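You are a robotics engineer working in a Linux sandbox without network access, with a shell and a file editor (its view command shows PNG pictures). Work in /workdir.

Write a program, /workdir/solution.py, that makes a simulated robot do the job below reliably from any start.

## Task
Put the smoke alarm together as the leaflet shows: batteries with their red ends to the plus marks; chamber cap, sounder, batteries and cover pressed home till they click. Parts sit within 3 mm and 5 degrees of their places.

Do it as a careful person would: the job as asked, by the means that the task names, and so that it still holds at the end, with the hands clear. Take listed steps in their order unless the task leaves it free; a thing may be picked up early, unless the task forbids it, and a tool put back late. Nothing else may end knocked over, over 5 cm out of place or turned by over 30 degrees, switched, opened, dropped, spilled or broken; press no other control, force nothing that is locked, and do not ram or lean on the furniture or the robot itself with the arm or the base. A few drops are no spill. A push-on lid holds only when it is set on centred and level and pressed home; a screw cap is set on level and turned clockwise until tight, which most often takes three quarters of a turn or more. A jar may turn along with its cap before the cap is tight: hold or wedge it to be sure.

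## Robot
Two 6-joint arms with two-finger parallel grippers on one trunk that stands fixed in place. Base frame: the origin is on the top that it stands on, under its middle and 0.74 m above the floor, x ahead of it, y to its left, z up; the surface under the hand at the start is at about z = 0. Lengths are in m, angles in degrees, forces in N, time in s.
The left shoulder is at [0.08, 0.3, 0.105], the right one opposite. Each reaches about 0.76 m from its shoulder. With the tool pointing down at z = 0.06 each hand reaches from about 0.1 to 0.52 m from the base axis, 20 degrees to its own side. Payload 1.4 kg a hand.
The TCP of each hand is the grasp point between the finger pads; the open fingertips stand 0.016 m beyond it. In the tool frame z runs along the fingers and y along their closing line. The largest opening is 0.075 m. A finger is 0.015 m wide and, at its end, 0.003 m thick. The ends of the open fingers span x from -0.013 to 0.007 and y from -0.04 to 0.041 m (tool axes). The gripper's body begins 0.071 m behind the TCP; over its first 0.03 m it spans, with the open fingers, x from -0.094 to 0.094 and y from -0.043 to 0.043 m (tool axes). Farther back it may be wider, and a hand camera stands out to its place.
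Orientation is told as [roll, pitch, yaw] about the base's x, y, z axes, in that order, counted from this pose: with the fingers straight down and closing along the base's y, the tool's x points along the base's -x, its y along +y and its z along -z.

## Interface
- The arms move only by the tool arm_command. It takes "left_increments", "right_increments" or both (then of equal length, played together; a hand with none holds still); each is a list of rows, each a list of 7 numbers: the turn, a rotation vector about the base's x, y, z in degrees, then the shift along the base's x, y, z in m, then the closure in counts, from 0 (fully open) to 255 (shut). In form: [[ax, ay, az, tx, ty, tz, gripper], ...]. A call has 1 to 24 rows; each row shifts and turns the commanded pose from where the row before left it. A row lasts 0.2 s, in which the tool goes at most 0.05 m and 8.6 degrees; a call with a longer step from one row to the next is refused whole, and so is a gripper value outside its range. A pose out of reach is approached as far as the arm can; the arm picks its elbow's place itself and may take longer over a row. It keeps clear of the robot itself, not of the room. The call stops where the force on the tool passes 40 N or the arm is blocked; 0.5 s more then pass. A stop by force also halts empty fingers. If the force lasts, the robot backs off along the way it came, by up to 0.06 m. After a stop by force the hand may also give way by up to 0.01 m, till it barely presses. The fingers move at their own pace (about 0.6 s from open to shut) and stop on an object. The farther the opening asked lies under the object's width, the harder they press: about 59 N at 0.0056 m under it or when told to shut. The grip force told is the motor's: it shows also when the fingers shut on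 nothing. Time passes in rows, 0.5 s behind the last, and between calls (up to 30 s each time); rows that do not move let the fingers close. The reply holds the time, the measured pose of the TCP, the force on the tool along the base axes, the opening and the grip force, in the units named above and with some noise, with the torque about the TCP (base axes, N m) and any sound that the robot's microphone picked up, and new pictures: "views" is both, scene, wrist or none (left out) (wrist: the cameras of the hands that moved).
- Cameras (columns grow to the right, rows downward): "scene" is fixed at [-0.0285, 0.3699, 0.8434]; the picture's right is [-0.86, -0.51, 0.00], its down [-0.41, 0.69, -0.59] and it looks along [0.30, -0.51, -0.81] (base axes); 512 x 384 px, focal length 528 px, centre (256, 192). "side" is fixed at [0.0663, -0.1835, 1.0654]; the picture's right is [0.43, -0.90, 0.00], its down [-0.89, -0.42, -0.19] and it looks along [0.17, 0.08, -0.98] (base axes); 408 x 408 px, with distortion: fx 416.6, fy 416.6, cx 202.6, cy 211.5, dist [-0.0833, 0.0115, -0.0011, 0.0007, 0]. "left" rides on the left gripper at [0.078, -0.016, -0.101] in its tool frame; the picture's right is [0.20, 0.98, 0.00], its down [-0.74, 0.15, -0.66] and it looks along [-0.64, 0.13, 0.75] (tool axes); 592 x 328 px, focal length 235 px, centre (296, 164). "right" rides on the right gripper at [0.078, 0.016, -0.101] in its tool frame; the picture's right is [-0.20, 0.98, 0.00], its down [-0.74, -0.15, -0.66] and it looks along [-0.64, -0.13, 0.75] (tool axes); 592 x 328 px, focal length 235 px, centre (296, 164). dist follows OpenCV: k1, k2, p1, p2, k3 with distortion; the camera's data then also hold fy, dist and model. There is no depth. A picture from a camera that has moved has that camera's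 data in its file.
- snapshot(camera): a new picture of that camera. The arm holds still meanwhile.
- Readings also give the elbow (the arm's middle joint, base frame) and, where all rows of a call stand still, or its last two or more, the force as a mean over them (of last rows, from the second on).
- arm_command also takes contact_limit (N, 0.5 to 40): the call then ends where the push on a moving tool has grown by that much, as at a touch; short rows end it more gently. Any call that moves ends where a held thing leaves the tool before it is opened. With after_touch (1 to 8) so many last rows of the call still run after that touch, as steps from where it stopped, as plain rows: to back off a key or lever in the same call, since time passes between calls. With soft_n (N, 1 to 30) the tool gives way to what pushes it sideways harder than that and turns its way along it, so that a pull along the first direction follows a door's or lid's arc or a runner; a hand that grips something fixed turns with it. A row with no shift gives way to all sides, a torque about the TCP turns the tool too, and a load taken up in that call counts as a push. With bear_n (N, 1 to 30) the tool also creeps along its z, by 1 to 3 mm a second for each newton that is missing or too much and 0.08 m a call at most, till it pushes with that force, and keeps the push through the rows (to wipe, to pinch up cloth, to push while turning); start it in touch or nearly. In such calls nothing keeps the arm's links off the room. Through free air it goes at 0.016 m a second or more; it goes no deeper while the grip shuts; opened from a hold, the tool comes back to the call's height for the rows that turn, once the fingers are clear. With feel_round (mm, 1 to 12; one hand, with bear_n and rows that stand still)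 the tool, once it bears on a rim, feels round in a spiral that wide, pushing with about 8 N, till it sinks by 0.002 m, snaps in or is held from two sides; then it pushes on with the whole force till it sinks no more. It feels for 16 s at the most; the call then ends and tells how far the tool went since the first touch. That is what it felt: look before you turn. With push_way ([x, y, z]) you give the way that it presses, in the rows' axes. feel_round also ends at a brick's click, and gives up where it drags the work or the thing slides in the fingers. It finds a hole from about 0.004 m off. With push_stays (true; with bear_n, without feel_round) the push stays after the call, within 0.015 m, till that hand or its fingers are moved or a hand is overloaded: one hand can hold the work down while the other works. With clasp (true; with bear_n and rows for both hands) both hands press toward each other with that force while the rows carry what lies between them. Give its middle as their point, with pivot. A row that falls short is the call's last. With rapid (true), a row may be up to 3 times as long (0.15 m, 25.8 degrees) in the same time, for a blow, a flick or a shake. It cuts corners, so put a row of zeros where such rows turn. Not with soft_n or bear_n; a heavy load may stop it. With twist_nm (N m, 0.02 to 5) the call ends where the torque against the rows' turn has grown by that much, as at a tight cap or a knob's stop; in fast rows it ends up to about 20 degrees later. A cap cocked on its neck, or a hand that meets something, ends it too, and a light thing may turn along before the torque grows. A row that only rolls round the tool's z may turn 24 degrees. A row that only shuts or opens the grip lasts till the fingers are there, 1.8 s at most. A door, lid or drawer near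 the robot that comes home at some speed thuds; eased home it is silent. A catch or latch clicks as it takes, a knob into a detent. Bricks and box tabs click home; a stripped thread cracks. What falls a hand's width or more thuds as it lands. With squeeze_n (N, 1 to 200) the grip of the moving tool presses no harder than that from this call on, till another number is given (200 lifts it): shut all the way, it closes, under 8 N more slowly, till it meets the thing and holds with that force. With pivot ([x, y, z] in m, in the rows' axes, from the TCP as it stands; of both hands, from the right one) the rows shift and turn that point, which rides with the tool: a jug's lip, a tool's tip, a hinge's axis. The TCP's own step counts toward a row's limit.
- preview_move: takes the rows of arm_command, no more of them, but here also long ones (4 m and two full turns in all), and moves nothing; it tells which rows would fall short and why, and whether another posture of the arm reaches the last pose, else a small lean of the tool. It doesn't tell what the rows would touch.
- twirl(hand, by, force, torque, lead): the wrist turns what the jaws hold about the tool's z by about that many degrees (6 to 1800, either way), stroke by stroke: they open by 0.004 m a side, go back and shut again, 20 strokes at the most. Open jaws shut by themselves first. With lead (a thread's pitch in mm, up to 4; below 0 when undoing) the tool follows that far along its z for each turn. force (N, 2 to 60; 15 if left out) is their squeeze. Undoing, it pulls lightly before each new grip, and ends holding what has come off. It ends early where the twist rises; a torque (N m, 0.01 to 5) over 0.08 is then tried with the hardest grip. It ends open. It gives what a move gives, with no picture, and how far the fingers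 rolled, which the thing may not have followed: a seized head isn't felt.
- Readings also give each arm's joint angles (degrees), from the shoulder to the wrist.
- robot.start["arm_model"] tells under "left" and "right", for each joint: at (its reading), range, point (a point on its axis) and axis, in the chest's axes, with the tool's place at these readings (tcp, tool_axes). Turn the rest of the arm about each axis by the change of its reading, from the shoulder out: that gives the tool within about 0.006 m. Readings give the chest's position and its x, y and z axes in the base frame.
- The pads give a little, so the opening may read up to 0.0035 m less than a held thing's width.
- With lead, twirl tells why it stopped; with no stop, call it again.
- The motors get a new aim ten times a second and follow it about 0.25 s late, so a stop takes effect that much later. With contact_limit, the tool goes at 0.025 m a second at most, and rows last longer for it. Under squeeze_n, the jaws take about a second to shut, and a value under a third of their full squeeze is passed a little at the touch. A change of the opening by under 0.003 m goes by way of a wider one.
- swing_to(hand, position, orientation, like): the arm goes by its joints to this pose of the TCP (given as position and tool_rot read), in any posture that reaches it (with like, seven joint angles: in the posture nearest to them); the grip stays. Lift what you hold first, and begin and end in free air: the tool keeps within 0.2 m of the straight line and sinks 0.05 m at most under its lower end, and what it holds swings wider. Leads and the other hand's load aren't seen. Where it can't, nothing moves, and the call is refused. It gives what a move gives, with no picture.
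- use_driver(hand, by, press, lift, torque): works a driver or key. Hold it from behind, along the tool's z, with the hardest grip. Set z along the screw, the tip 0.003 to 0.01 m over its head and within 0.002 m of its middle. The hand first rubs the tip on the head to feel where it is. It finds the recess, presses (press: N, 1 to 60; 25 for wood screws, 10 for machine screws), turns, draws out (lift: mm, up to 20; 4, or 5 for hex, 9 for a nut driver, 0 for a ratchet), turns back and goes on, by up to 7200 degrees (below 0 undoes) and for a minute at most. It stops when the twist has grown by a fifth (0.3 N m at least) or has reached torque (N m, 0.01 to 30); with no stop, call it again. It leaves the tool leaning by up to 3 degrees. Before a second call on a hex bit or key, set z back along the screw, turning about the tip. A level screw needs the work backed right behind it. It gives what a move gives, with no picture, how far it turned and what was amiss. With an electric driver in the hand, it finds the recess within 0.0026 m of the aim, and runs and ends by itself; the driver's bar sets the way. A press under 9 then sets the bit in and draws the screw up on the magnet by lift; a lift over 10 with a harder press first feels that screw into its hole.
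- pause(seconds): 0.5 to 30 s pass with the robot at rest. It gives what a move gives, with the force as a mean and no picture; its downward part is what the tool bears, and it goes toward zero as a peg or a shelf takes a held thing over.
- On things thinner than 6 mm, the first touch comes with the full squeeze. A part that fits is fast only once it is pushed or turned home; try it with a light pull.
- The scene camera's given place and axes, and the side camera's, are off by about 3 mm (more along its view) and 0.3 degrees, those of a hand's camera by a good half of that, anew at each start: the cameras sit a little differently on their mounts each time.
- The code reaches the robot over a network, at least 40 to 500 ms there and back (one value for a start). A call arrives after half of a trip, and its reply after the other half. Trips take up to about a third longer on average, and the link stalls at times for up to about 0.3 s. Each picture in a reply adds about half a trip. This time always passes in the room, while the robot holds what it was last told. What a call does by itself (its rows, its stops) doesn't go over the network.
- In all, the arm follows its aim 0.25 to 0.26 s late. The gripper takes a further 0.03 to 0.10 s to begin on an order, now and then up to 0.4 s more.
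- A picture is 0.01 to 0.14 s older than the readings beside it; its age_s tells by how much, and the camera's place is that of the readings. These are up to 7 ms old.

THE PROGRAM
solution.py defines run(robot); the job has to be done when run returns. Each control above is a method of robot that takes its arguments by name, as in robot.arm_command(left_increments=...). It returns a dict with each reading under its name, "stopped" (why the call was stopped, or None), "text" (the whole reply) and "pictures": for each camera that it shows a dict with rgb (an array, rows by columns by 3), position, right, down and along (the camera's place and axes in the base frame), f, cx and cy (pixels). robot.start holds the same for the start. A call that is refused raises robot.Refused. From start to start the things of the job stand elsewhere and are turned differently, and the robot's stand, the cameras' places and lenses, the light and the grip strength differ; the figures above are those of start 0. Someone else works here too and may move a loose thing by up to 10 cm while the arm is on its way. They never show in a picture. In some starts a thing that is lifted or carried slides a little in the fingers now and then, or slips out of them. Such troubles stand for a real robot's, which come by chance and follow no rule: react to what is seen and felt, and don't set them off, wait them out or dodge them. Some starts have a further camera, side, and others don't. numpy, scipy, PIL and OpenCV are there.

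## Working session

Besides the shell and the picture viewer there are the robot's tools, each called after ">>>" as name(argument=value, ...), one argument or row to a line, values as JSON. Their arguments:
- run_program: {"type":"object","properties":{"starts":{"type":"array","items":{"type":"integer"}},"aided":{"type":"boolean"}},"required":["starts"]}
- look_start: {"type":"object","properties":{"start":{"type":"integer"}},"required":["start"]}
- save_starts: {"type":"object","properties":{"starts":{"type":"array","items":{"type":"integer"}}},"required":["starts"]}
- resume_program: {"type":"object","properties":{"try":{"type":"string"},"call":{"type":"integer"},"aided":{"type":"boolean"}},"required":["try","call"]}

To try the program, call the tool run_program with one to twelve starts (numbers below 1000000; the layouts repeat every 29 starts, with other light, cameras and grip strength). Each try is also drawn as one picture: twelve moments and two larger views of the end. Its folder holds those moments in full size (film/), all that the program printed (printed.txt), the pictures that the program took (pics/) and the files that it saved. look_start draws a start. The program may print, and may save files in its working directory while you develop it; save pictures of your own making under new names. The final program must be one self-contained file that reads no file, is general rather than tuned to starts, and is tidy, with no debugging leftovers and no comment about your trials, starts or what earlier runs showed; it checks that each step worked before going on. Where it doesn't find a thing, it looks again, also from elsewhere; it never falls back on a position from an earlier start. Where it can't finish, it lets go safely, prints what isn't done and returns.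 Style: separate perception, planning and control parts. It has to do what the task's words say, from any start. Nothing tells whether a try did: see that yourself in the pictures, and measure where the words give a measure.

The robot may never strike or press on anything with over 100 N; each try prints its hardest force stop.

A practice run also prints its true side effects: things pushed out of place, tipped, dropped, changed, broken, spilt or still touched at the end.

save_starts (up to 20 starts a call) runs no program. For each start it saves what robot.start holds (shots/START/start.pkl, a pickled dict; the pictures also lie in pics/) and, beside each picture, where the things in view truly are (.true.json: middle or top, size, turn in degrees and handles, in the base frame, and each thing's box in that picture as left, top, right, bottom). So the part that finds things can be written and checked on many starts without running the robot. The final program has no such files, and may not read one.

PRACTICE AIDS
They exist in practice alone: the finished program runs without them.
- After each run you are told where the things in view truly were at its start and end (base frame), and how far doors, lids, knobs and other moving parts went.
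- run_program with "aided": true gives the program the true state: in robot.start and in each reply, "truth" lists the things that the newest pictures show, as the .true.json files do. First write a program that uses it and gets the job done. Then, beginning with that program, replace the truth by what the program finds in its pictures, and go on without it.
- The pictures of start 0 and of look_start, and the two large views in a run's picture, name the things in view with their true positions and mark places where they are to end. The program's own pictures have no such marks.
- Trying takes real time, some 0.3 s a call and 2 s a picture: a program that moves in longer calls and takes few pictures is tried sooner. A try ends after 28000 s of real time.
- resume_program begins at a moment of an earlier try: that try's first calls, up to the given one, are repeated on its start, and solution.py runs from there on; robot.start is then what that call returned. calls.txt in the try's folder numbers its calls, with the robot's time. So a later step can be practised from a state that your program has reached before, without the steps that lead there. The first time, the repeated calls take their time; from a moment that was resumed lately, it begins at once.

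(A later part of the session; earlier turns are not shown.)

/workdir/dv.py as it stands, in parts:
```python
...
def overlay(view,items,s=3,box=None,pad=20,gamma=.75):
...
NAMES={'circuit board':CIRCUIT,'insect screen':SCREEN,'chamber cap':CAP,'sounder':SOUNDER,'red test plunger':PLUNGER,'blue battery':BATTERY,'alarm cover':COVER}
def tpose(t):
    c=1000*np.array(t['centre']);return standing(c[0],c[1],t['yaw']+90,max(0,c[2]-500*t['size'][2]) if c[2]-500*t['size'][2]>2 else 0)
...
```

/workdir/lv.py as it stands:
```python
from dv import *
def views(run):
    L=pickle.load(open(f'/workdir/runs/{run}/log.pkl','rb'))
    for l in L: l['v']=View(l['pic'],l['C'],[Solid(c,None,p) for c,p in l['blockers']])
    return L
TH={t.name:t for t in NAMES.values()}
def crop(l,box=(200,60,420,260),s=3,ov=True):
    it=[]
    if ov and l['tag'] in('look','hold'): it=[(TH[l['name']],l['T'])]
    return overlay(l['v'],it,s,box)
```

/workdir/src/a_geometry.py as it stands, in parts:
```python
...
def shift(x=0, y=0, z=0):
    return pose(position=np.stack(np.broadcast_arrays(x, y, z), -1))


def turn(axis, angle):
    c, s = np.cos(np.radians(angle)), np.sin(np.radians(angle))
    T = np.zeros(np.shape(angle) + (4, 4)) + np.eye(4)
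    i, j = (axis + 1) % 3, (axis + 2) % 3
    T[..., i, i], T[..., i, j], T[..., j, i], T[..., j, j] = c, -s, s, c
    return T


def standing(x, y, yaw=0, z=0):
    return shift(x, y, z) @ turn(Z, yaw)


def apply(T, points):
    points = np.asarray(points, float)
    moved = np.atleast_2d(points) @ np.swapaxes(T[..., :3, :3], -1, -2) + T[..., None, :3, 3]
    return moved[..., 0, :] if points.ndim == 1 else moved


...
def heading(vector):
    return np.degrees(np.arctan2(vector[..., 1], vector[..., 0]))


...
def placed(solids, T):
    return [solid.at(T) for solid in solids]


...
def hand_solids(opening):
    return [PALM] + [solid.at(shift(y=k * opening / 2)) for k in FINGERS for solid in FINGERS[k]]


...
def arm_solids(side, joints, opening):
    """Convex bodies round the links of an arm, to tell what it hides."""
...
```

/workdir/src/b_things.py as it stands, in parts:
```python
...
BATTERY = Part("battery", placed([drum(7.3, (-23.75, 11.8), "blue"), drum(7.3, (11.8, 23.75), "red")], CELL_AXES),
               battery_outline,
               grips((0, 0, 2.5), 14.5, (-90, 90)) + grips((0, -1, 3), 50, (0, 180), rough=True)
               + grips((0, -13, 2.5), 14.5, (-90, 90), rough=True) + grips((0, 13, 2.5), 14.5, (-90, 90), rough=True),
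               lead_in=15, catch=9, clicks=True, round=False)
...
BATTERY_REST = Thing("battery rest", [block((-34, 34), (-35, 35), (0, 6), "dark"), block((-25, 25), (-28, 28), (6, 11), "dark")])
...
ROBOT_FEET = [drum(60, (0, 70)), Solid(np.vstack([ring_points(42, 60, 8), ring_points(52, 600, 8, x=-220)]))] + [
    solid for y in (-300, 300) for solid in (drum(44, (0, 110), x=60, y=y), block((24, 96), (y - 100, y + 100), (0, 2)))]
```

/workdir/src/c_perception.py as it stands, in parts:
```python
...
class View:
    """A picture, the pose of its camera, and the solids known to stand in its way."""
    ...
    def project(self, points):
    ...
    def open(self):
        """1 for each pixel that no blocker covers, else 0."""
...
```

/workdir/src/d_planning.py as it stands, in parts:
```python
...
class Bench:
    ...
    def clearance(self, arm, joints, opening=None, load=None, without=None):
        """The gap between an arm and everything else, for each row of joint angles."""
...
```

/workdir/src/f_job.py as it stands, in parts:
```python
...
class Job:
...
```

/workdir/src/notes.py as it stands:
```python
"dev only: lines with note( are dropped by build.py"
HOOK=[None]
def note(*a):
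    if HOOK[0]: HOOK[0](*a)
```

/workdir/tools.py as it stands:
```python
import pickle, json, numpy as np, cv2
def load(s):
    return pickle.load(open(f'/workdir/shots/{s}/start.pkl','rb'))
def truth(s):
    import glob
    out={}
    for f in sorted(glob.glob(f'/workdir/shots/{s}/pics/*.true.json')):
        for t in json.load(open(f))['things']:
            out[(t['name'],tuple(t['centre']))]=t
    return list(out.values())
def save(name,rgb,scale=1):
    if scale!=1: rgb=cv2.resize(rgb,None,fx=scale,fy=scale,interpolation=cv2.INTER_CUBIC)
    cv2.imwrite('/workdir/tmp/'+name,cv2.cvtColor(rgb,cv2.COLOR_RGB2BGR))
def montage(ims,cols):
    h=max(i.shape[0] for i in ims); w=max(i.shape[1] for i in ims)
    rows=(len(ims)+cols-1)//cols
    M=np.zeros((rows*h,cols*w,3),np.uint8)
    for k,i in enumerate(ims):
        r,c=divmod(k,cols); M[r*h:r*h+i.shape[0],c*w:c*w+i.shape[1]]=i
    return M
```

```bash
cd /workdir; cat > t7.py <<'E'
from lv import *
ims=[]
for run in ('018_start0','018_start10','018_start20'):
  L=views(run)
  for l in L:
    if l['name']=='battery' and l['tag'] in('look','hold'):
        T0=l['T']
        res=[]
        for p in (-8,-4,0,4,8):
            st=T0@shift(z=7.3)@turn(X,p)@shift(z=-7.3)
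            T,sh=fit([l['v']],BATTERY,T0,(2,2,2,10,10,3) if l['tag']=='look' else (2,2,2,.3,10,2),(4,3,2,2,2),st)
            res.append((sh,T))
        sh,T=max(res,key=lambda r:r[0])
        g=gap(np.eye(4),inv(T0)@T)
        print(run,l['n'],l['tag'],g,'%.2f'%sh,[round(r[0],2) for r in res])
        if run=='018_start0' and l['n'] in(203,205,224,227,269,272): ims.append(overlay(l['v'],[(BATTERY,T)],5,'auto',15))
save('a.png',montage(ims,3))
E
rm -f tmp/a.png; python3 t7.py
```

```text
018_start0 196 look [ 0.02  0.32  0.36  0.52  0.08 -0.11] 0.96 [np.float64(0.94), np.float64(0.93), np.float64(0.94), np.float64(0.96), np.float64(0.93)]
018_start0 198 look [ 0.05  0.58  0.5   0.53  0.18 -0.15] 0.94 [np.float64(0.93), np.float64(0.93), np.float64(0.9), np.float64(0.93), np.float64(0.94)]
018_start0 200 look [ 0.03  0.37  0.25  0.34  0.12 -0.1 ] 0.92 [np.float64(0.92), np.float64(0.92), np.float64(0.9), np.float64(0.92), np.float64(0.92)]
018_start0 203 hold [ 0.   -1.02  0.07 -8.    0.    0.  ] 0.00 [0.0, 0.0, 0.0, 0.0, 0.0]
018_start0 205 hold [ 0.   -1.02  0.07 -8.   -0.    0.  ] 0.00 [0.0, 0.0, 0.0, 0.0, 0.0]
018_start0 207 hold [ 0.   -1.02  0.07 -8.   -0.    0.  ] 0.00 [0.0, 0.0, 0.0, 0.0, 0.0]
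018_start0 219 hold [ 0.   -1.02  0.07 -8.   -0.   -0.  ] 0.00 [0.0, 0.0, 0.0, 0.0, 0.0]
018_start0 224 hold [-0.   -1.02  0.07 -8.    0.    0.  ] 0.00 [0.0, 0.0, 0.0, 0.0, 0.0]
018_start0 227 look [ 0.03  0.5   0.29 -0.65  0.17  0.2 ] 0.74 [np.float64(0.71), np.float64(0.74), np.float64(0.71), np.float64(0.71), np.float64(0.73)]
018_start0 233 look [ 0.02  0.44  0.66  1.74  0.08 -0.06] 0.92 [np.float64(0.92), np.float64(0.89), np.float64(0.92), np.float64(0.89), np.float64(0.89)]
018_start0 235 look [ 0.03  0.26  0.4   1.41  0.13 -0.16] 0.94 [np.float64(0.93), np.float64(0.93), np.float64(0.93), np.float64(0.93), np.float64(0.94)]
018_start0 237 look [ 0.06  0.46  0.57  1.25  0.22 -0.21] 0.96 [np.float64(0.96), np.float64(0.92), np.float64(0.93), np.float64(0.93), np.float64(0.93)]
018_start0 246 hold [ 0.   -1.02  0.07 -8.   -0.   -0.  ] 0.00 [0.0, 0.0, 0.0, 0.0, 0.0]
018_start0 249 hold [-0.   -1.02  0.07 -8.    0.    0.  ] 0.00 [0.0, 0.0, 0.0, 0.0, 0.0]
018_start0 251 hold [-0.   -1.02  0.07 -8.   -0.   -0.  ] 0.00 [0.0, 0.0, 0.0, 0.0, 0.0]
018_start0 264 hold [ 0.   -1.02  0.07 -8.   -0.    0.  ] 0.00 [0.0, 0.0, 0.0, 0.0, 0.0]
018_start0 269 hold [ 0.   -1.02  0.07 -8.    0.   -0.  ] 0.00 [0.0, 0.0, 0.0, 0.0, 0.0]
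018_start0 272 look [-0.02 -0.13 -0.14 -0.52 -0.13 -0.11] 0.84 [np.float64(0.82), np.float64(0.8), np.float64(0.84), np.float64(0.82), np.float64(0.73)]
018_start10 165 look [ 0.58  0.21  0.63  0.86 -3.09 -0.27] 0.96 [np.float64(0.96), np.float64(0.96), np.float64(0.96), np.float64(0.96), np.float64(0.96)]
018_start10 167 look [-0.46  0.72  0.65  4.52  5.5  -1.35] 0.94 [np.float64(0.92), np.float64(0.9), np.float64(0.93), np.float64(0.94), np.float64(0.94)]
018_start10 169 look [-0.78  0.07  0.49  0.14  7.46 -0.04] 0.97 [np.float64(0.94), np.float64(0.94), np.float64(0.94), np.float64(0.96), np.float64(0.97)]
018_start10 172 hold [ 0.   -1.02  0.07 -8.   -0.   -0.  ] 0.00 [0.0, 0.0, 0.0, 0.0, 0.0]
018_start10 184 look [-0.04  0.14  0.15  0.74  0.13 -0.06] 0.96 [np.float64(0.96), np.float64(0.94), np.float64(0.94), np.float64(0.96), np.float64(0.94)]
018_start10 186 look [-0.02  0.15  0.21  0.55 -0.05  0.06] 0.94 [np.float64(0.93), np.float64(0.93), np.float64(0.93), np.float64(0.94), np.float64(0.93)]
018_start10 188 look [-0.22  0.16  0.18  0.61  1.5   0.1 ] 0.93 [np.float64(0.92), np.float64(0.9), np.float64(0.92), np.float64(0.93), np.float64(0.93)]
018_start10 191 hold [ 0.   -1.02  0.07 -8.    0.   -0.  ] 0.00 [0.0, 0.0, 0.0, 0.0, 0.0]
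018_start10 194 hold [ 0.   -1.02  0.07 -8.   -0.    0.  ] 0.00 [0.0, 0.0, 0.0, 0.0, 0.0]
018_start10 196 hold [-0.   -1.02  0.07 -8.    0.    0.  ] 0.00 [0.0, 0.0, 0.0, 0.0, 0.0]
018_start10 206 hold [ 0.   -1.02  0.07 -8.   -0.    0.  ] 0.00 [0.0, 0.0, 0.0, 0.0, 0.0]
018_start10 211 hold [ 0.   -1.02  0.07 -8.    0.   -0.  ] 0.00 [0.0, 0.0, 0.0, 0.0, 0.0]
018_start10 214 look [ 0.05 -0.03  0.56  3.69 -0.93  0.4 ] 0.72 [np.float64(0.72), np.float64(0.7), np.float64(0.69), np.float64(0.7), np.float64(0.69)]
018_start10 219 look [-0.06  0.33  0.45  1.67  0.03  0.22] 0.97 [np.float64(0.97), np.float64(0.97), np.float64(0.97), np.float64(0.96), np.float64(0.96)]
018_start10 221 look [-0.32  0.33  0.53  1.    2.07  0.2 ] 0.94 [np.float64(0.94), np.float64(0.94), np.float64(0.94), np.float64(0.93), np.float64(0.94)]
018_start10 223 look [-0.17  0.27  0.34  0.7   0.92  0.11] 0.94 [np.float64(0.94), np.float64(0.92), np.float64(0.94), np.float64(0.93), np.float64(0.93)]
018_start10 229 hold [ 0.   -1.02  0.07 -8.    0.    0.  ] 0.00 [0.0, 0.0, 0.0, 0.0, 0.0]
018_start10 231 hold [ 0.  0.  0. -0. -0.  0.] 0.00 [np.float64(0.0), np.float64(0.0), np.float64(0.0), np.float64(0.0), np.float64(0.0)]
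018_start10 233 hold [ 0.  0.  0. -0. -0.  0.] 0.00 [np.float64(0.0), np.float64(0.0), np.float64(0.0), np.float64(0.0), np.float64(0.0)]
018_start10 242 hold [ 0.  0. -0.  0. -0. -0.] 0.00 [np.float64(0.0), np.float64(0.0), np.float64(0.0), np.float64(0.0), np.float64(0.0)]
018_start10 247 hold [ 0.  0.  0.  0.  0. -0.] 0.00 [np.float64(0.0), np.float64(0.0), np.float64(0.0), np.float64(0.0), np.float64(0.0)]
018_start10 250 look [-0.06  0.46  0.56  0.91 -0.08  0.08] 0.85 [np.float64(0.85), np.float64(0.83), np.float64(0.83), np.float64(0.77), np.float64(0.8)]
018_start20 174 look [ 0.22  1.42  2.04  6.22 -3.47  0.37] 0.97 [np.float64(0.97), np.float64(0.96), np.float64(0.96), np.float64(0.97), np.float64(0.96)]
018_start20 176 look [ 0.04 -0.45  0.63  8.08 -0.82  0.8 ] 0.94 [np.float64(0.94), np.float64(0.93), np.float64(0.93), np.float64(0.93), np.float64(0.94)]
018_start20 178 look [ 0.1  -1.3  -0.06  7.81 -0.83  1.02] 0.97 [np.float64(0.97), np.float64(0.97), np.float64(0.95), np.float64(0.95), np.float64(0.95)]
018_start20 182 hold [ 0.   -1.02  0.07 -8.    0.   -0.  ] 0.00 [0.0, 0.0, 0.0, 0.0, 0.0]
018_start20 184 hold [ 0.   -1.02  0.07 -8.   -0.   -0.  ] 0.00 [0.0, 0.0, 0.0, 0.0, 0.0]
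018_start20 186 hold [ 0.   -1.02  0.07 -8.    0.   -0.  ] 0.00 [0.0, 0.0, 0.0, 0.0, 0.0]
018_start20 198 hold [ 0.   -1.02  0.07 -8.   -0.    0.  ] 0.00 [0.0, 0.0, 0.0, 0.0, 0.0]
018_start20 206 hold [ 0.   -1.02  0.07 -8.    0.    0.  ] 0.00 [0.0, 0.0, 0.0, 0.0, 0.0]
018_start20 209 look [ 0.09 -0.61  0.35  6.88 -1.07  1.08] 0.76 [np.float64(0.76), np.float64(0.76), np.float64(0.76), np.float64(0.74), np.float64(0.76)]
018_start20 214 look [ 0.44 -0.02  0.19  0.15 -3.37  0.01] 0.99 [np.float64(0.98), np.float64(0.99), np.float64(0.99), np.float64(0.98), np.float64(0.98)]
018_start20 216 look [ 0.17  0.05 -0.04  0.1  -1.42 -0.01] 0.94 [np.float64(0.94), np.float64(0.93), np.float64(0.93), np.float64(0.94), np.float64(0.93)]
018_start20 218 look [ 0.28 -0.1   0.1  -0.19 -2.05  0.02] 0.93 [np.float64(0.9), np.float64(0.9), np.float64(0.9), np.float64(0.91), np.float64(0.93)]
018_start20 225 hold [ 0.   -1.02  0.07 -8.    0.   -0.  ] 0.00 [0.0, 0.0, 0.0, 0.0, 0.0]
018_start20 228 hold [ 0.   -1.02  0.07 -8.    0.    0.  ] 0.00 [0.0, 0.0, 0.0, 0.0, 0.0]
018_start20 230 hold [ 0.   -1.02  0.07 -8.   -0.    0.  ] 0.00 [0.0, 0.0, 0.0, 0.0, 0.0]
018_start20 245 hold [-0.   -1.02  0.07 -8.   -0.    0.  ] 0.00 [0.0, 0.0, 0.0, 0.0, 0.0]
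018_start20 248 hold [ 0.   -1.02  0.07 -8.   -0.   -0.  ] 0.00 [0.0, 0.0, 0.0, 0.0, 0.0]
018_start20 251 look [ 0.06 -0.38  0.58 -0.4   0.11  0.07] 0.92 [np.float64(0.91), np.float64(0.9), np.float64(0.87), np.float64(0.9), np.float64(0.92)]
```

View /workdir/tmp/a.png

```text
read_image /workdir/tmp/a.png failed: ret.returncode=1, ret.stderr=b'convert: the picture is 8880x3280 pixels; each side may be at most 4096\n'
```

```bash
cd /workdir; cat > t7.py <<'E'
from lv import *
ims=[]
for run in ('018_start0','018_start10','018_start20'):
  L=views(run)
  for l in L:
    if l['name']=='battery' and (l['tag']=='hold' or l['tag']=='look' and l['T'][2,3]>20):
        T0=l['T'];v=l['v']
        if l['tag']=='hold': v=View(l['pic'],l['mount'],hand_solids(l['opening']))
        res=[]
        for p in (-8,-4,0,4,8):
            st=T0@shift(z=7.3)@turn(X,p)@shift(z=-7.3)
            T,sh=fit([v],BATTERY,T0,(2,2,2,10,10,3) if l['tag']=='look' else (2,1,2,.3,10,2),(4,3,2,2,2),st)
            res.append((sh,T))
        sh,T=max(res,key=lambda r:r[0])
        g=gap(np.eye(4),inv(T0)@T)
        print(run,l['n'],l['tag'],g,'%.2f'%sh,'axis',T[:3,1].round(2) if l['tag']=='hold' else '')
        if run=='018_start0' and l['n'] in(203,205,224,227,269,272): ims.append(overlay(v,[(BATTERY,T)],4,(240,90,400,240)))
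save('a.png',montage(ims,3))
E
rm -f tmp/a.png; python3 t7.py; grep -E "battery" runs/018_start20/dev.txt | cut -c1-200| grep -v TRUE; grep hold runs/018_start20/dev.txt | tail -16 | cut -c1-200
```

```text
018_start0 203 hold [ 0.08  0.75  0.46  0.73 -0.1  -0.29] 1.00 axis [ 0.93  0.01 -0.36]
018_start0 205 hold [ 0.07  0.9   0.52  1.15 -0.05 -0.13] 0.83 axis [ 0.92 -0.   -0.38]
018_start0 207 hold [ 0.07  0.54  0.36  0.45 -0.01 -0.03] 0.77 axis [ 0.93 -0.   -0.37]
018_start0 219 hold [-0.12 -0.85 -0.16  2.68 -0.29 -0.76] 0.71 axis [ 0.91  0.01 -0.41]
018_start0 224 hold [ 0.07  0.34  0.1  -1.02  0.16  0.41] 0.65 axis [ 0.94 -0.01 -0.35]
018_start0 227 look [ 0.03  0.5   0.29 -0.65  0.17  0.2 ] 0.74 axis 
018_start0 246 hold [ 0.21  1.2   1.02  3.78 -0.01 -0.25] 1.00 axis [ 1.    0.   -0.07]
018_start0 249 hold [ 0.26  1.07  0.96  3.21 -0.02 -0.12] 0.89 axis [ 1.   -0.   -0.07]
018_start0 251 hold [ 0.09  1.16  1.14  3.37 -0.05 -0.71] 0.84 axis [ 1.    0.   -0.08]
018_start0 264 hold [-0.12  0.28  0.28  3.88 -0.12 -1.34] 0.83 axis [ 0.99  0.   -0.1 ]
018_start0 269 hold [-0.06 -0.63 -0.17  3.09 -0.06 -0.8 ] 0.67 axis [ 1.    0.   -0.09]
018_start0 272 look [-0.02 -0.13 -0.14 -0.52 -0.13 -0.11] 0.84 axis 
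018_start10 172 hold [ 0.38  0.01  0.1   0.03 -2.62 -0.01] 0.98 axis [-0.   -1.    0.01]
018_start10 191 hold [0.09 0.14 0.07 0.68 0.   0.54] 1.00 axis [ 1.   -0.01 -0.01]
018_start10 194 hold [-0.08  1.16  1.11  3.27 -0.    0.67] 0.89 axis [ 1.   -0.01 -0.06]
018_start10 196 hold [-0.02  1.    0.83  3.08  0.01  0.65] 1.00 axis [ 1.   -0.01 -0.07]
018_start10 206 hold [ 0.1   0.01 -0.18  1.06  0.01  0.5 ] 0.91 axis [ 1.   -0.01 -0.04]
018_start10 211 hold [-0.02 -0.05 -0.02 -0.59 -0.   -0.23] 0.74 axis [ 1.    0.   -0.01]
018_start10 214 look [ 0.05 -0.03  0.56  3.69 -0.93  0.4 ] 0.72 axis 
018_start10 229 hold [-0.16  0.67  0.96  1.12 -0.    0.09] 0.97 axis [ 1.   -0.   -0.02]
018_start10 231 hold [-0.01  0.72  0.66  2.31 -0.03  0.45] 0.85 axis [ 1.   -0.02 -0.04]
018_start10 233 hold [-0.12  0.79  0.91  1.87 -0.    0.23] 0.97 axis [ 1.   -0.01 -0.04]
018_start10 242 hold [ 0.11  0.11 -0.01  1.06  0.01  0.55] 0.82 axis [ 1.   -0.01 -0.04]
018_start10 247 hold [ 0.06 -0.07 -0.08  0.76  0.01  0.3 ] 0.67 axis [ 1.   -0.   -0.04]
018_start10 250 look [-0.06  0.46  0.56  0.91 -0.08  0.08] 0.85 axis 
018_start20 182 hold [-0.09 -1.35  0.09  7.15  0.08  0.84] 0.97 axis [ 0.99 -0.   -0.13]
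018_start20 184 hold [-0.26 -0.98  0.18  7.12  0.08  0.3 ] 0.97 axis [ 0.99  0.01 -0.14]
018_start20 186 hold [-0.26 -1.4   0.67  7.92  0.13  0.62] 1.00 axis [ 0.99  0.01 -0.15]
018_start20 198 hold [-0.11  0.74  0.25  4.92  0.15  0.63] 0.82 axis [ 0.99  0.02 -0.1 ]
018_start20 206 hold [ 0.03 -0.33 -0.26  0.84  0.    0.02] 0.74 axis [ 1.    0.   -0.02]
018_start20 209 look [ 0.09 -0.61  0.35  6.88 -1.07  1.08] 0.76 axis 
018_start20 225 hold [-0.02 -0.16  0.22 -0.12 -0.    0.2 ] 0.92 axis [-1. -0.  0.]
018_start20 228 hold [-0.04 -0.03  0.02 -0.06 -0.    0.12] 0.88 axis [-1.  0.  0.]
018_start20 230 hold [-0.04  0.13 -0.15  0.13 -0.   -0.  ] 0.88 axis [-1. -0. -0.]
018_start20 245 hold [-0.05  0.86 -0.88  1.1   0.01 -0.32] 0.94 axis [-1.   -0.01 -0.03]
018_start20 248 hold [-0.09  0.22 -0.38  0.08  0.    0.09] 0.96 axis [-1.   -0.01 -0.01]
018_start20 251 look [ 0.06 -0.38  0.58 -0.4   0.11  0.07] 0.92 axis 
===== battery
174 look battery [-6.72 -5.17 -1.06  0.22 -0.11 -1.34] 0.83 
176 look battery [ 0.89  3.52  4.1   0.19 -0.1  -0.04] 0.75 
178 look battery [ 2.29  1.62  0.61  0.23 -0.11  0.09] 0.74 
209 look battery [ 0.7  -1.25 -0.11  0.52  0.02  0.29] 0.81 true [48.2  1.6 37. ] yaw -89.0 tilt 1
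===== battery
214 look battery [-7.28 -2.56  5.34 -0.07 -0.09  0.13] 0.98 
216 look battery [ 0.2  -0.6  -0.54 -0.04 -0.05 -0.15] 0.94 
218 look battery [ 1.54  0.22 -0.29  0.01  0.02  0.05] 0.90 
251 look battery [ 0.34 -0.58  1.98 -0.2   0.01  0.22] 0.92 true [-39.8   1.8  38. ] yaw -90.0 tilt 2
182  hold [-0.7   0.96 -0.26  0.    0.36  0.76] 0.51 at [ 2.67  0.44 19.18] open 13.0 true [  56.7 -244.4   25. ] yaw -116.0 tilt 9
184  hold [-1.07  1.04 -0.11  0.01  0.69  0.79] 0.46 at [ 2.3   0.52 19.33] open 13.0 true [46.2 -0.4 59. ] yaw -90.0 tilt 8
186  hold [-0.26  0.9  -0.22  0.    0.34  1.05] 0.49 at [ 3.11  0.37 19.21] open 13.0 true [48.2  0.6 54. ] yaw -89.0 tilt 7
198  hold [-2.6   0.8  -0.15  0.    0.79  1.84] 0.64 at [ 0.77  0.27 19.29] open 13.0 true [48.2  1.6 42. ] yaw -89.0 tilt 8
206  hold [-3.43  0.99 -0.31  0.01  0.26  0.18] 0.79 at [-0.06  0.47 19.13] open 13.1 true [48.2  1.6 37. ] yaw -89.0 tilt 1
225  hold [-0.01  0.94 -0.11  0.    0.14 -0.03] 0.88 at [ 2.65  0.47 18.21] open 13.0 true [-165.2 -184.9   25. ] yaw 140.0 tilt 1
228  hold [-0.01  0.09  0.03  0.    0.04 -0.2 ] 0.85 at [ 2.64  0.56 18.24] open 13.0 true [-41.8   2.8  62. ] yaw -90.0 tilt 1
230  hold [-0.03  0.    0.04  0.   -0.05  0.09] 0.85 at [ 2.61  0.57 18.27] open 13.0 true [-40.8   2.8  53. ] yaw -90.0 tilt 1
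245  hold [-0.45 -0.07  0.17  0.   -0.68  0.4 ] 0.94 at [ 2.16  0.5  18.45] open 13.0 true [-39.8   1.8  38. ] yaw -90.0 tilt 2
248  hold [-0.06  0.02  0.11  0.   -0.11  0.01] 0.94 at [ 2.1   0.52 18.56] open 13.0 true [-39.8   1.8  38. ] yaw -90.0 tilt 2
277  hold [ 0.08 -0.87 -0.53  0.12 -0.15 -0.  ] 0.98 at [ 3.71 -0.44 57.9 ] open 52.5 true [ -90.6 -372.    44. ] yaw 101.0 tilt 0
299  hold [-0.13  0.66 -0.47  0.05 -0.22 -0.  ] 0.85 at [ 3.43  0.66 56.77] open 52.6 true [-134.3 -243.9   44. ] yaw 136.0 tilt 0
301  hold [-0.01  0.    0.01 -0.   -0.04  0.  ] 0.75 at [ 3.42  0.67 56.78] open 52.6 true [  7.2  -0.3 118. ] yaw 150.0 tilt 1
303  hold [ 0.    0.01 -0.03 -0.01  0.05  0.  ] 0.84 at [ 3.43  0.68 56.75] open 52.6 true [ 4.2  1.7 65. ] yaw 150.0 tilt 1
313  hold [-0.47  0.05  0.02 -0.1  -0.64 -0.  ] 0.84 at [ 2.95  0.73 56.77] open 52.6 true [ 4.2  1.7 49. ] yaw 150.0 tilt 0
316  hold [-0.    0.02  0.01 -0.04 -0.02 -0.  ] 0.82 at [ 2.95  0.75 56.78] open 52.6 true [ 4.2  1.7 49. ] yaw 150.0 tilt 0
```

View /workdir/tmp/a.png

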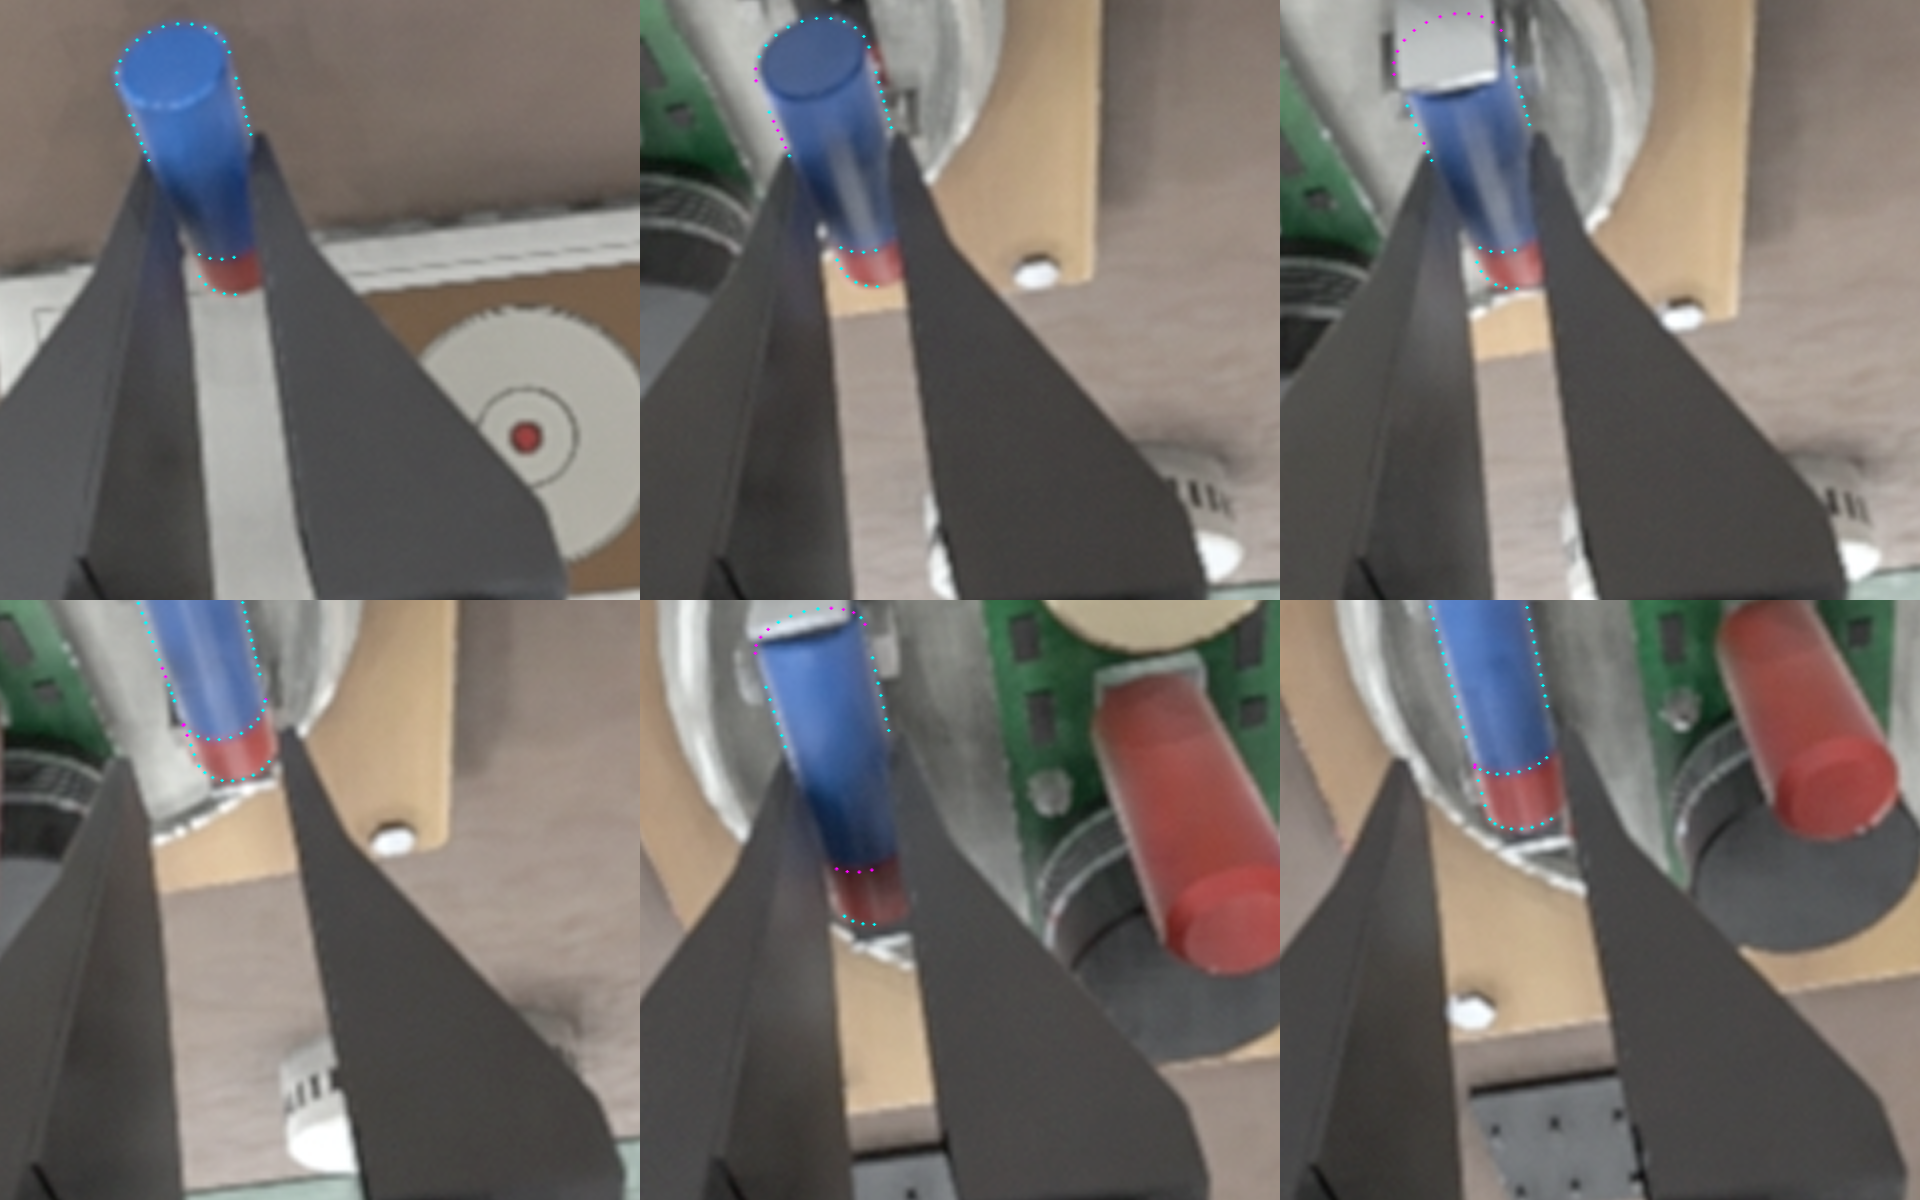

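```bash
cd /workdir
cat > t7.py <<'E'
from dv import *
B=pickle.load(open('tmp/boards.pkl','rb'))
P={};oth={}
for s in range(29):
    b=B[s][0];tr=truth(s);pts=[]
    for t in tr:
        c=apply(inv(b),1000*np.array(t['centre']))
        if t['name'] in NAMES or t['name']=='battery rest': P.setdefault(t['name'],[]).append(c);pts.append((t['name'],c,t))
        else: oth.setdefault(t['name'],[]).append((s,c.round(),t['size']))
    # min gaps
    g=[]
    for i,(n,c,t) in enumerate(pts):
        for m,d,u in pts[:i]:
            th=lambda n:NAMES.get(n,BATTERY_REST)
            A=np.vstack([x.corners for x in placed(th(n).solids,tpose(t))]);A[:,2]=1
            g.append((min(x.clearance(A).min() for x in placed(th(m).solids,tpose(u))),n,m))
    d=load(s)
    print(s,len(pts),list(d['pictures']),[(round(a),n[-7:],m[-7:]) for a,n,m in sorted(g)[:3]],[t['tilt'] for n,c,t in pts if t['tilt']])
for n,c in P.items(): c=np.array(c);print(n,len(c),c.min(0),c.max(0))
for n,c in oth.items():
    if n!='leaflet': print(n,c)
E
python3 t7.py
```

```text
0 9 ['scene', 'right', 'left', 'side'] [(27, 'ry rest', 't board'), (29, 'ber cap', 'plunger'), (53, 'battery', 't board')] []
1 9 ['scene', 'right', 'left', 'side'] [(61, 'ber cap', ' screen'), (97, 'sounder', 't board'), (98, 'ber cap', 't board')] []
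2 9 ['scene', 'right', 'left', 'side'] [(44, 'ry rest', 'battery'), (47, 'm cover', 'battery'), (56, 'ry rest', 'm cover')] []
3 9 ['scene', 'right', 'left', 'side'] [(3, 'ry rest', 'battery'), (25, 'battery', 'sounder'), (48, 'battery', 'battery')] [20]
4 9 ['scene', 'right', 'left', 'side'] [(36, 'sounder', 'ber cap'), (38, 'battery', ' screen'), (62, 'plunger', 't board')] []
5 9 ['scene', 'right', 'left', 'side'] [(33, 'plunger', 't board'), (40, 'sounder', ' screen'), (71, 'sounder', 't board')] []
6 9 ['scene', 'right', 'left', 'side'] [(5, 'ry rest', 'battery'), (94, 'sounder', 'ber cap'), (101, ' screen', 't board')] []Traceback (most recent call last):
  File "/workdir/t7.py", line 9, in <module>
    else: oth.setdefault(t['name'],[]).append((s,c.round(),t['size']))
                                                           ~^^^^^^^^
KeyError: 'size'
```

```bash
cd /workdir; sed -i "s/c.round(),t\['size'\]/c.round(),t.get('size')/" t7.py; python3 t7.py | tail -n +8
```

```text
7 9 ['scene', 'right', 'left', 'side'] [(40, 'sounder', ' screen'), (82, 'ry rest', 'battery'), (99, 'sounder', 'plunger')] []
8 9 ['scene', 'right', 'left', 'side'] [(40, 'ber cap', 't board'), (60, 'ry rest', 'm cover'), (63, 'battery', 'sounder')] []
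9 9 ['scene', 'right', 'left', 'side'] [(24, 'battery', 'sounder'), (48, ' screen', 't board'), (72, 'battery', 't board')] []
10 9 ['scene', 'right', 'left', 'side'] [(38, 'battery', 't board'), (49, 'ber cap', 'plunger'), (57, 'sounder', 'ber cap')] []
11 9 ['scene', 'right', 'left', 'side'] [(26, 'battery', ' screen'), (45, 'ry rest', 'battery'), (64, 'm cover', 'battery')] []
12 9 ['scene', 'right', 'left', 'side'] [(31, 'ry rest', 'battery'), (45, 'm cover', 'battery'), (57, 'ber cap', 't board')] []
13 9 ['scene', 'right', 'left', 'side'] [(31, 'ry rest', 'battery'), (53, 'sounder', 't board'), (68, 'plunger', 't board')] []
14 9 ['scene', 'right', 'left', 'side'] [(32, 'sounder', 't board'), (50, 'ry rest', 'm cover'), (51, 'ber cap', 't board')] []
15 9 ['scene', 'right', 'left', 'side'] [(29, 'ber cap', ' screen'), (34, 'ry rest', 'battery'), (41, 'sounder', 't board')] []
16 9 ['scene', 'right', 'left', 'side'] [(31, 'ry rest', 'battery'), (46, 'm cover', 'battery'), (72, 'ry rest', 'battery')] []
17 9 ['scene', 'right', 'left', 'side'] [(59, 'plunger', ' screen'), (61, 'sounder', 'plunger'), (85, 'ry rest', 'battery')] []
18 9 ['scene', 'right', 'left', 'side'] [(44, 'battery', ' screen'), (57, 'ry rest', 'battery'), (58, 'battery', 'sounder')] []
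19 9 ['scene', 'right', 'left', 'side'] [(38, 'battery', ' screen'), (40, 'ry rest', 'battery'), (62, 'm cover', 'battery')] []
20 9 ['scene', 'right', 'left', 'side'] [(3, 'ry rest', 'battery'), (34, 'sounder', 't board'), (74, 'sounder', ' screen')] [9]
21 9 ['scene', 'right', 'left', 'side'] [(64, 'ry rest', 'battery'), (64, 'sounder', ' screen'), (81, 'ber cap', ' screen')] []
22 9 ['scene', 'right', 'left', 'side'] [(31, 'ry rest', 'battery'), (55, 'ber cap', 't board'), (61, 'sounder', 't board')] []
23 9 ['scene', 'right', 'left', 'side'] [(69, 'ry rest', 'battery'), (85, 'battery', 't board'), (89, 'battery', 'ber cap')] []
24 9 ['scene', 'right', 'left', 'side'] [(33, 'plunger', 't board'), (51, 'battery', 'battery'), (69, 'plunger', ' screen')] []
25 9 ['scene', 'right', 'left', 'side'] [(30, 'battery', 'battery'), (40, 'ry rest', 'battery'), (49, 'ber cap', 'plunger')] []
26 9 ['scene', 'right', 'left', 'side'] [(23, 'sounder', 't board'), (57, 'sounder', ' screen'), (69, 'ry rest', 'm cover')] []
27 9 ['scene', 'right', 'left', 'side'] [(46, 'sounder', 'ber cap'), (48, 'ry rest', 'm cover'), (51, 'm cover', 'battery')] []
28 9 ['scene', 'right', 'left', 'side'] [(67, 'ry rest', 'battery'), (78, 'm cover', 'battery'), (79, 'ry rest', 'm cover')] []
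circuit board 29 [-262.5 -103.6   13. ] [250.16 427.23  13.01]
insect screen 29 [-227.33 -122.6     5.  ] [139.72 338.61   5.  ]
red test plunger 29 [-227.98  -64.4    22.  ] [169.3  406.78  22.01]
chamber cap 29 [-166.43   11.93    6.  ] [250.07 427.85   6.  ]
sounder 29 [-241.11 -164.19    8.  ] [136.62 420.64   8.01]
blue battery 58 [-250.88 -443.      6.99] [151.12 160.03  13.  ]
alarm cover 29 [-148.48 -435.28   26.99] [ 208.07 -232.87   27.01]
battery rest 29 [ -63.67 -238.82    6.  ] [  55.37 -169.99    6.  ]
white pizza box lid flap [(7, array([-110., -889.,    2.]), None), (10, array([-104., -897.,    2.]), None), (26, array([-117., -892.,    2.]), None)]
```

```bash
cd /workdir; cat > t7.py <<'E'
from dv import *
print([s for s in range(40) if 'side' not in load(s)['pictures']])
rows=[]
for s in (1,5,9,13,17,21,25,33):
    d=load(s)
    for cam in ('scene','side'):
        v=View(d['pictures'][cam]);row=[]
        tr=truth(s)
        for n in ['circuit board','insect screen','chamber cap','sounder','red test plunger','blue battery','battery rest']:
            t=[t for t in tr if t['name']==n][0];c=v.project(1000*np.array(t['centre']))
            im=cv2.getRectSubPix(d['pictures'][cam]['rgb'],(40,28),tuple(map(float,c)))
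            row.append(cv2.resize(im,None,fx=3,fy=3,interpolation=cv2.INTER_CUBIC))
        rows+=row
save('a.png',montage(rows,14))
E
rm -f tmp/a.png; python3 t7.py
```

```text
[]
```

View /workdir/tmp/a.png

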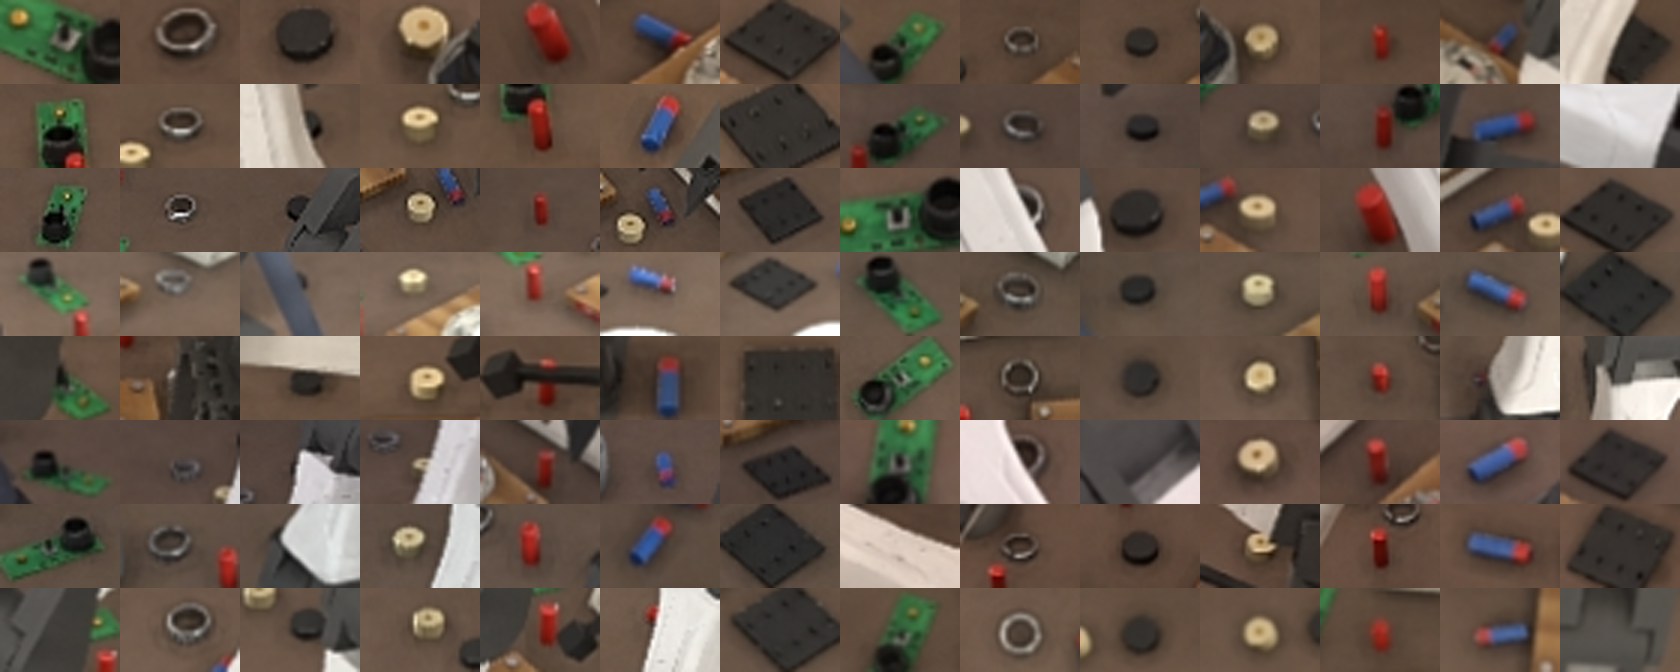

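```bash
cd /workdir; cat > det0.py <<'E'
"dev: data sets for the detector"
from devrun import *
from lv import views as logviews
B=pickle.load(open('tmp/boards.pkl','rb'))
class Rb: pass
KINDS=dict(NAMES);KINDS['battery rest']=BATTERY_REST
def fixed_set(s):
    r=Rb();r.start=load(s);job=Job(r);b=job.bench;b.base=B[s][0];tr=truth(s)
    lf=[t for t in tr if t['name']=='leaflet']
    b.leaflet=standing(1000*lf[0]['centre'][0],1000*lf[0]['centre'][1],lf[0]['yaw']+90) if lf else B[s][1]
    bl=ROBOT_FEET+[solid for arm in b.arms for solid in arm_solids(arm.side,arm.joints,arm.opening)]
    V=[View(r.start['pictures'][n],blockers=bl) for n in('scene','side')]
    return b,V,[(KINDS[t['name']],tpose(t)) for t in tr if t['name'] in KINDS]
def wrist_set(run,s):
    "first look of each pick, and first bearings"
    L=logviews(run);out=[];b,_,tr=fixed_set(s);last=None
    for l in L:
        if l['tag']=='look' and l['name']!=last and l['T'][2,3]<15:
            last=l['name'];done=[n for n,T in l['fitted']]
            t=[(th,T) for th,T in tr if th.name not in done or th is BATTERY]
            v=l['v'];v.blockers=v.blockers[:5];out.append((b,v,t,l))
    return out
E
cat > t7.py <<'E'
from det0 import *
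ims=[]
for run,s in (('018_start10',10),('018_start0',0)):
    for b,v,t,l in wrist_set(run,s)[:6]: ims.append(v.picture['rgb'])
save('a.png',montage(ims,3))
E
rm -f tmp/a.png; python3 t7.py
```

```text
(no output)
```

View /workdir/tmp/a.png

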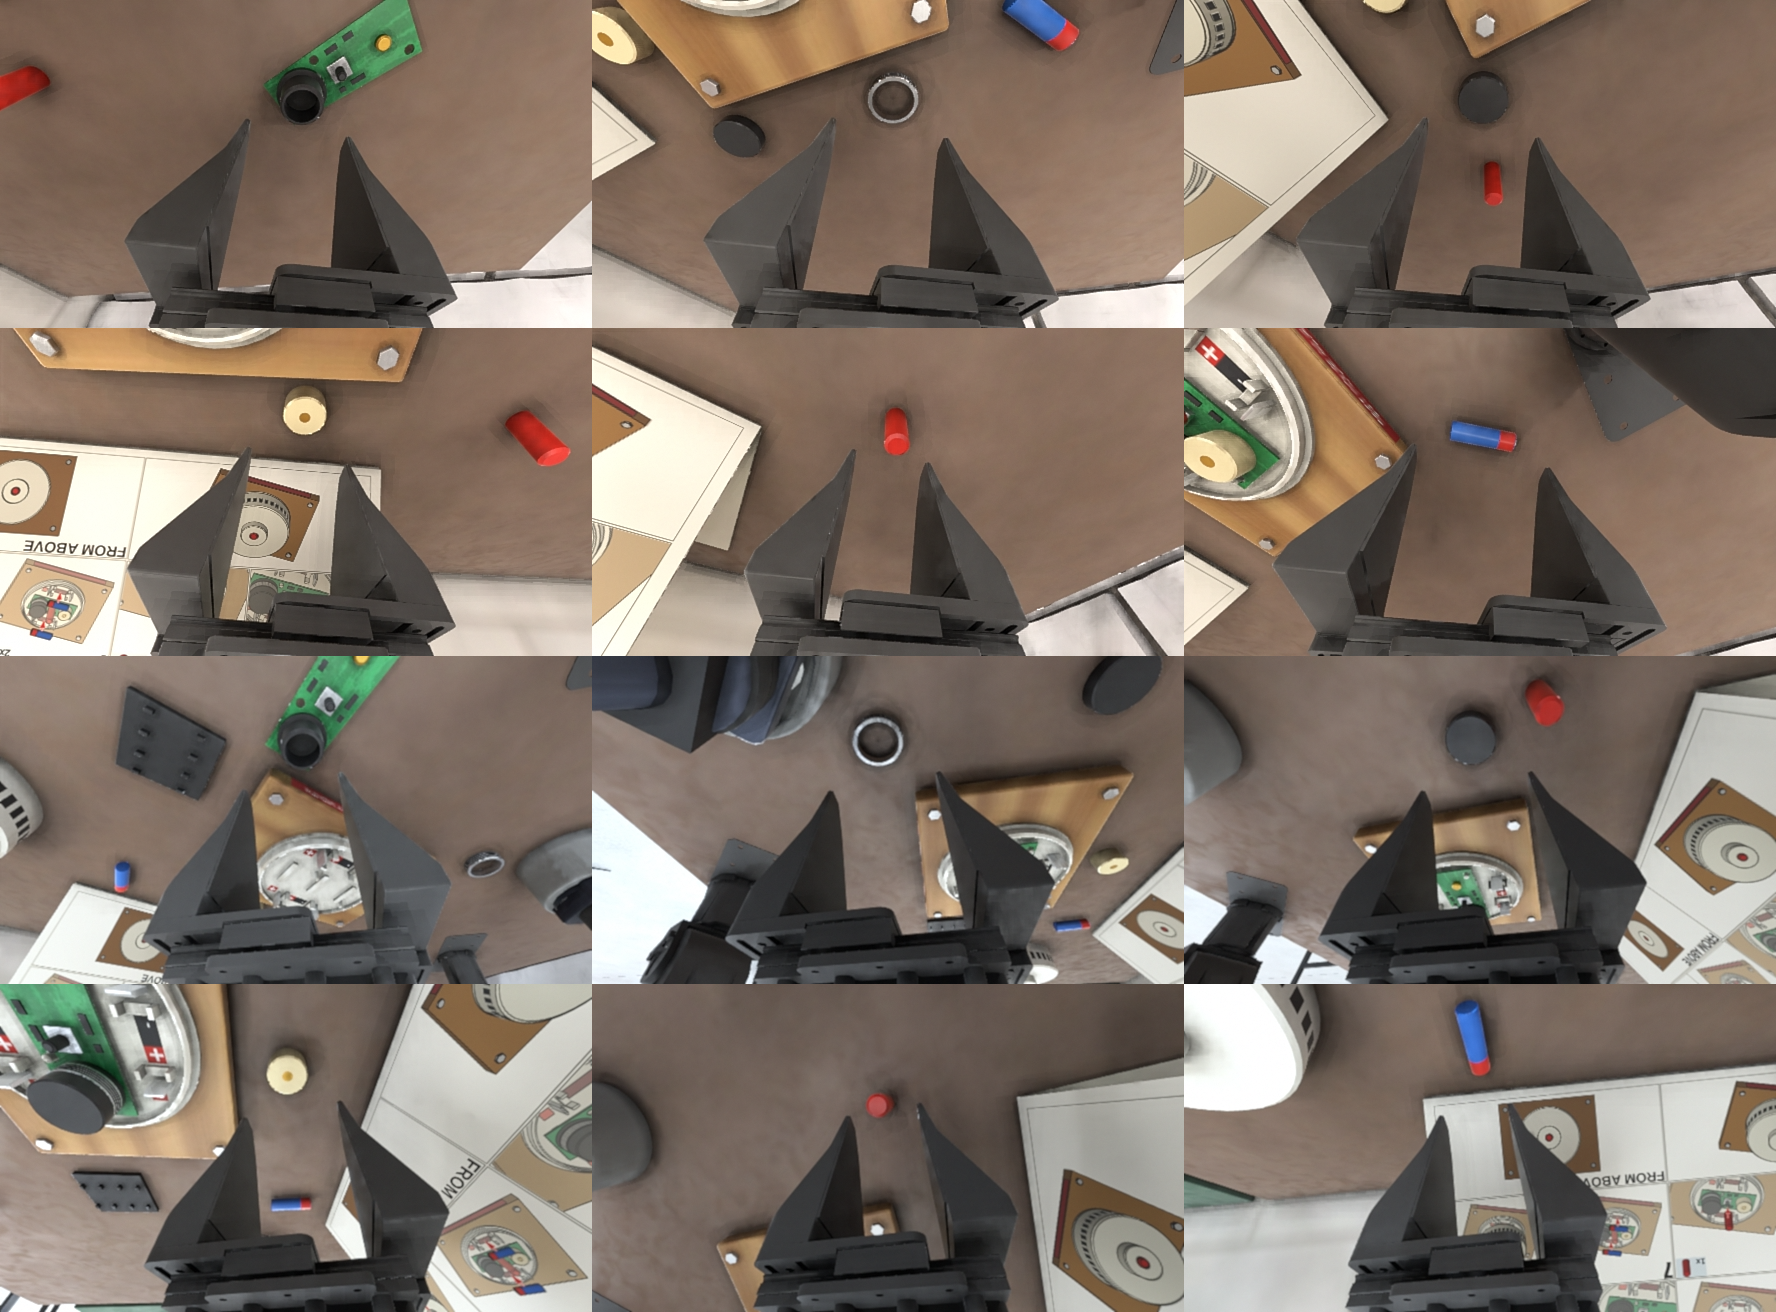

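```bash
cd /workdir; cat > t7.py <<'E'
from det0 import *
ims=[]
for s in (1,2,5,7,9,13,17,21,26,33):
    b,V,_=fixed_set(s)
    for v in V:
        im=overlay(v,[(LEAFLET,b.leaflet)],1);ims.append(cv2.resize(im,None,fx=380/im.shape[1],fy=380/im.shape[1],interpolation=cv2.INTER_AREA)[:300])
save('a.png',montage(ims,4))
for s in range(29):
    b,V,_=fixed_set(s);T=inv(b.base)@b.leaflet;print(s,T[:2,3].round(),round(heading(T[:3,0])),end='; ')
E
rm -f tmp/a.png; python3 t7.py
```

```text
0 [305. -42.] -1; 1 [295.  86.] 0; 2 [240.   9.] -2; 3 [289.  93.] 3; 4 [306. -81.] 0; 5 [274. 113.] -5; 6 [269.  70.] 12; 7 [ 247. -144.] -18; 8 [279.  58.] -4; 9 [273. -56.] 1; 10 [260. -95.] -3; 11 [283.  88.] 6; 12 [299.  82.] 2; 13 [290.  81.] 1; 14 [292.  16.] -3; 15 [274.  25.] -5; 16 [260. -93.] 3; 17 [283.  48.] 4; 18 [304.  21.] 2; 19 [273. -68.] 2; 20 [235.  59.] 3; 21 [287. -17.] 5; 22 [299. 118.] 1; 23 [259.  15.] 8; 24 [278.  24.] 6; 25 [303.  53.] 1; 26 [304.  -1.] 3; 27 [307. -44.] -3; 28 [267. -79.] -1; 
```

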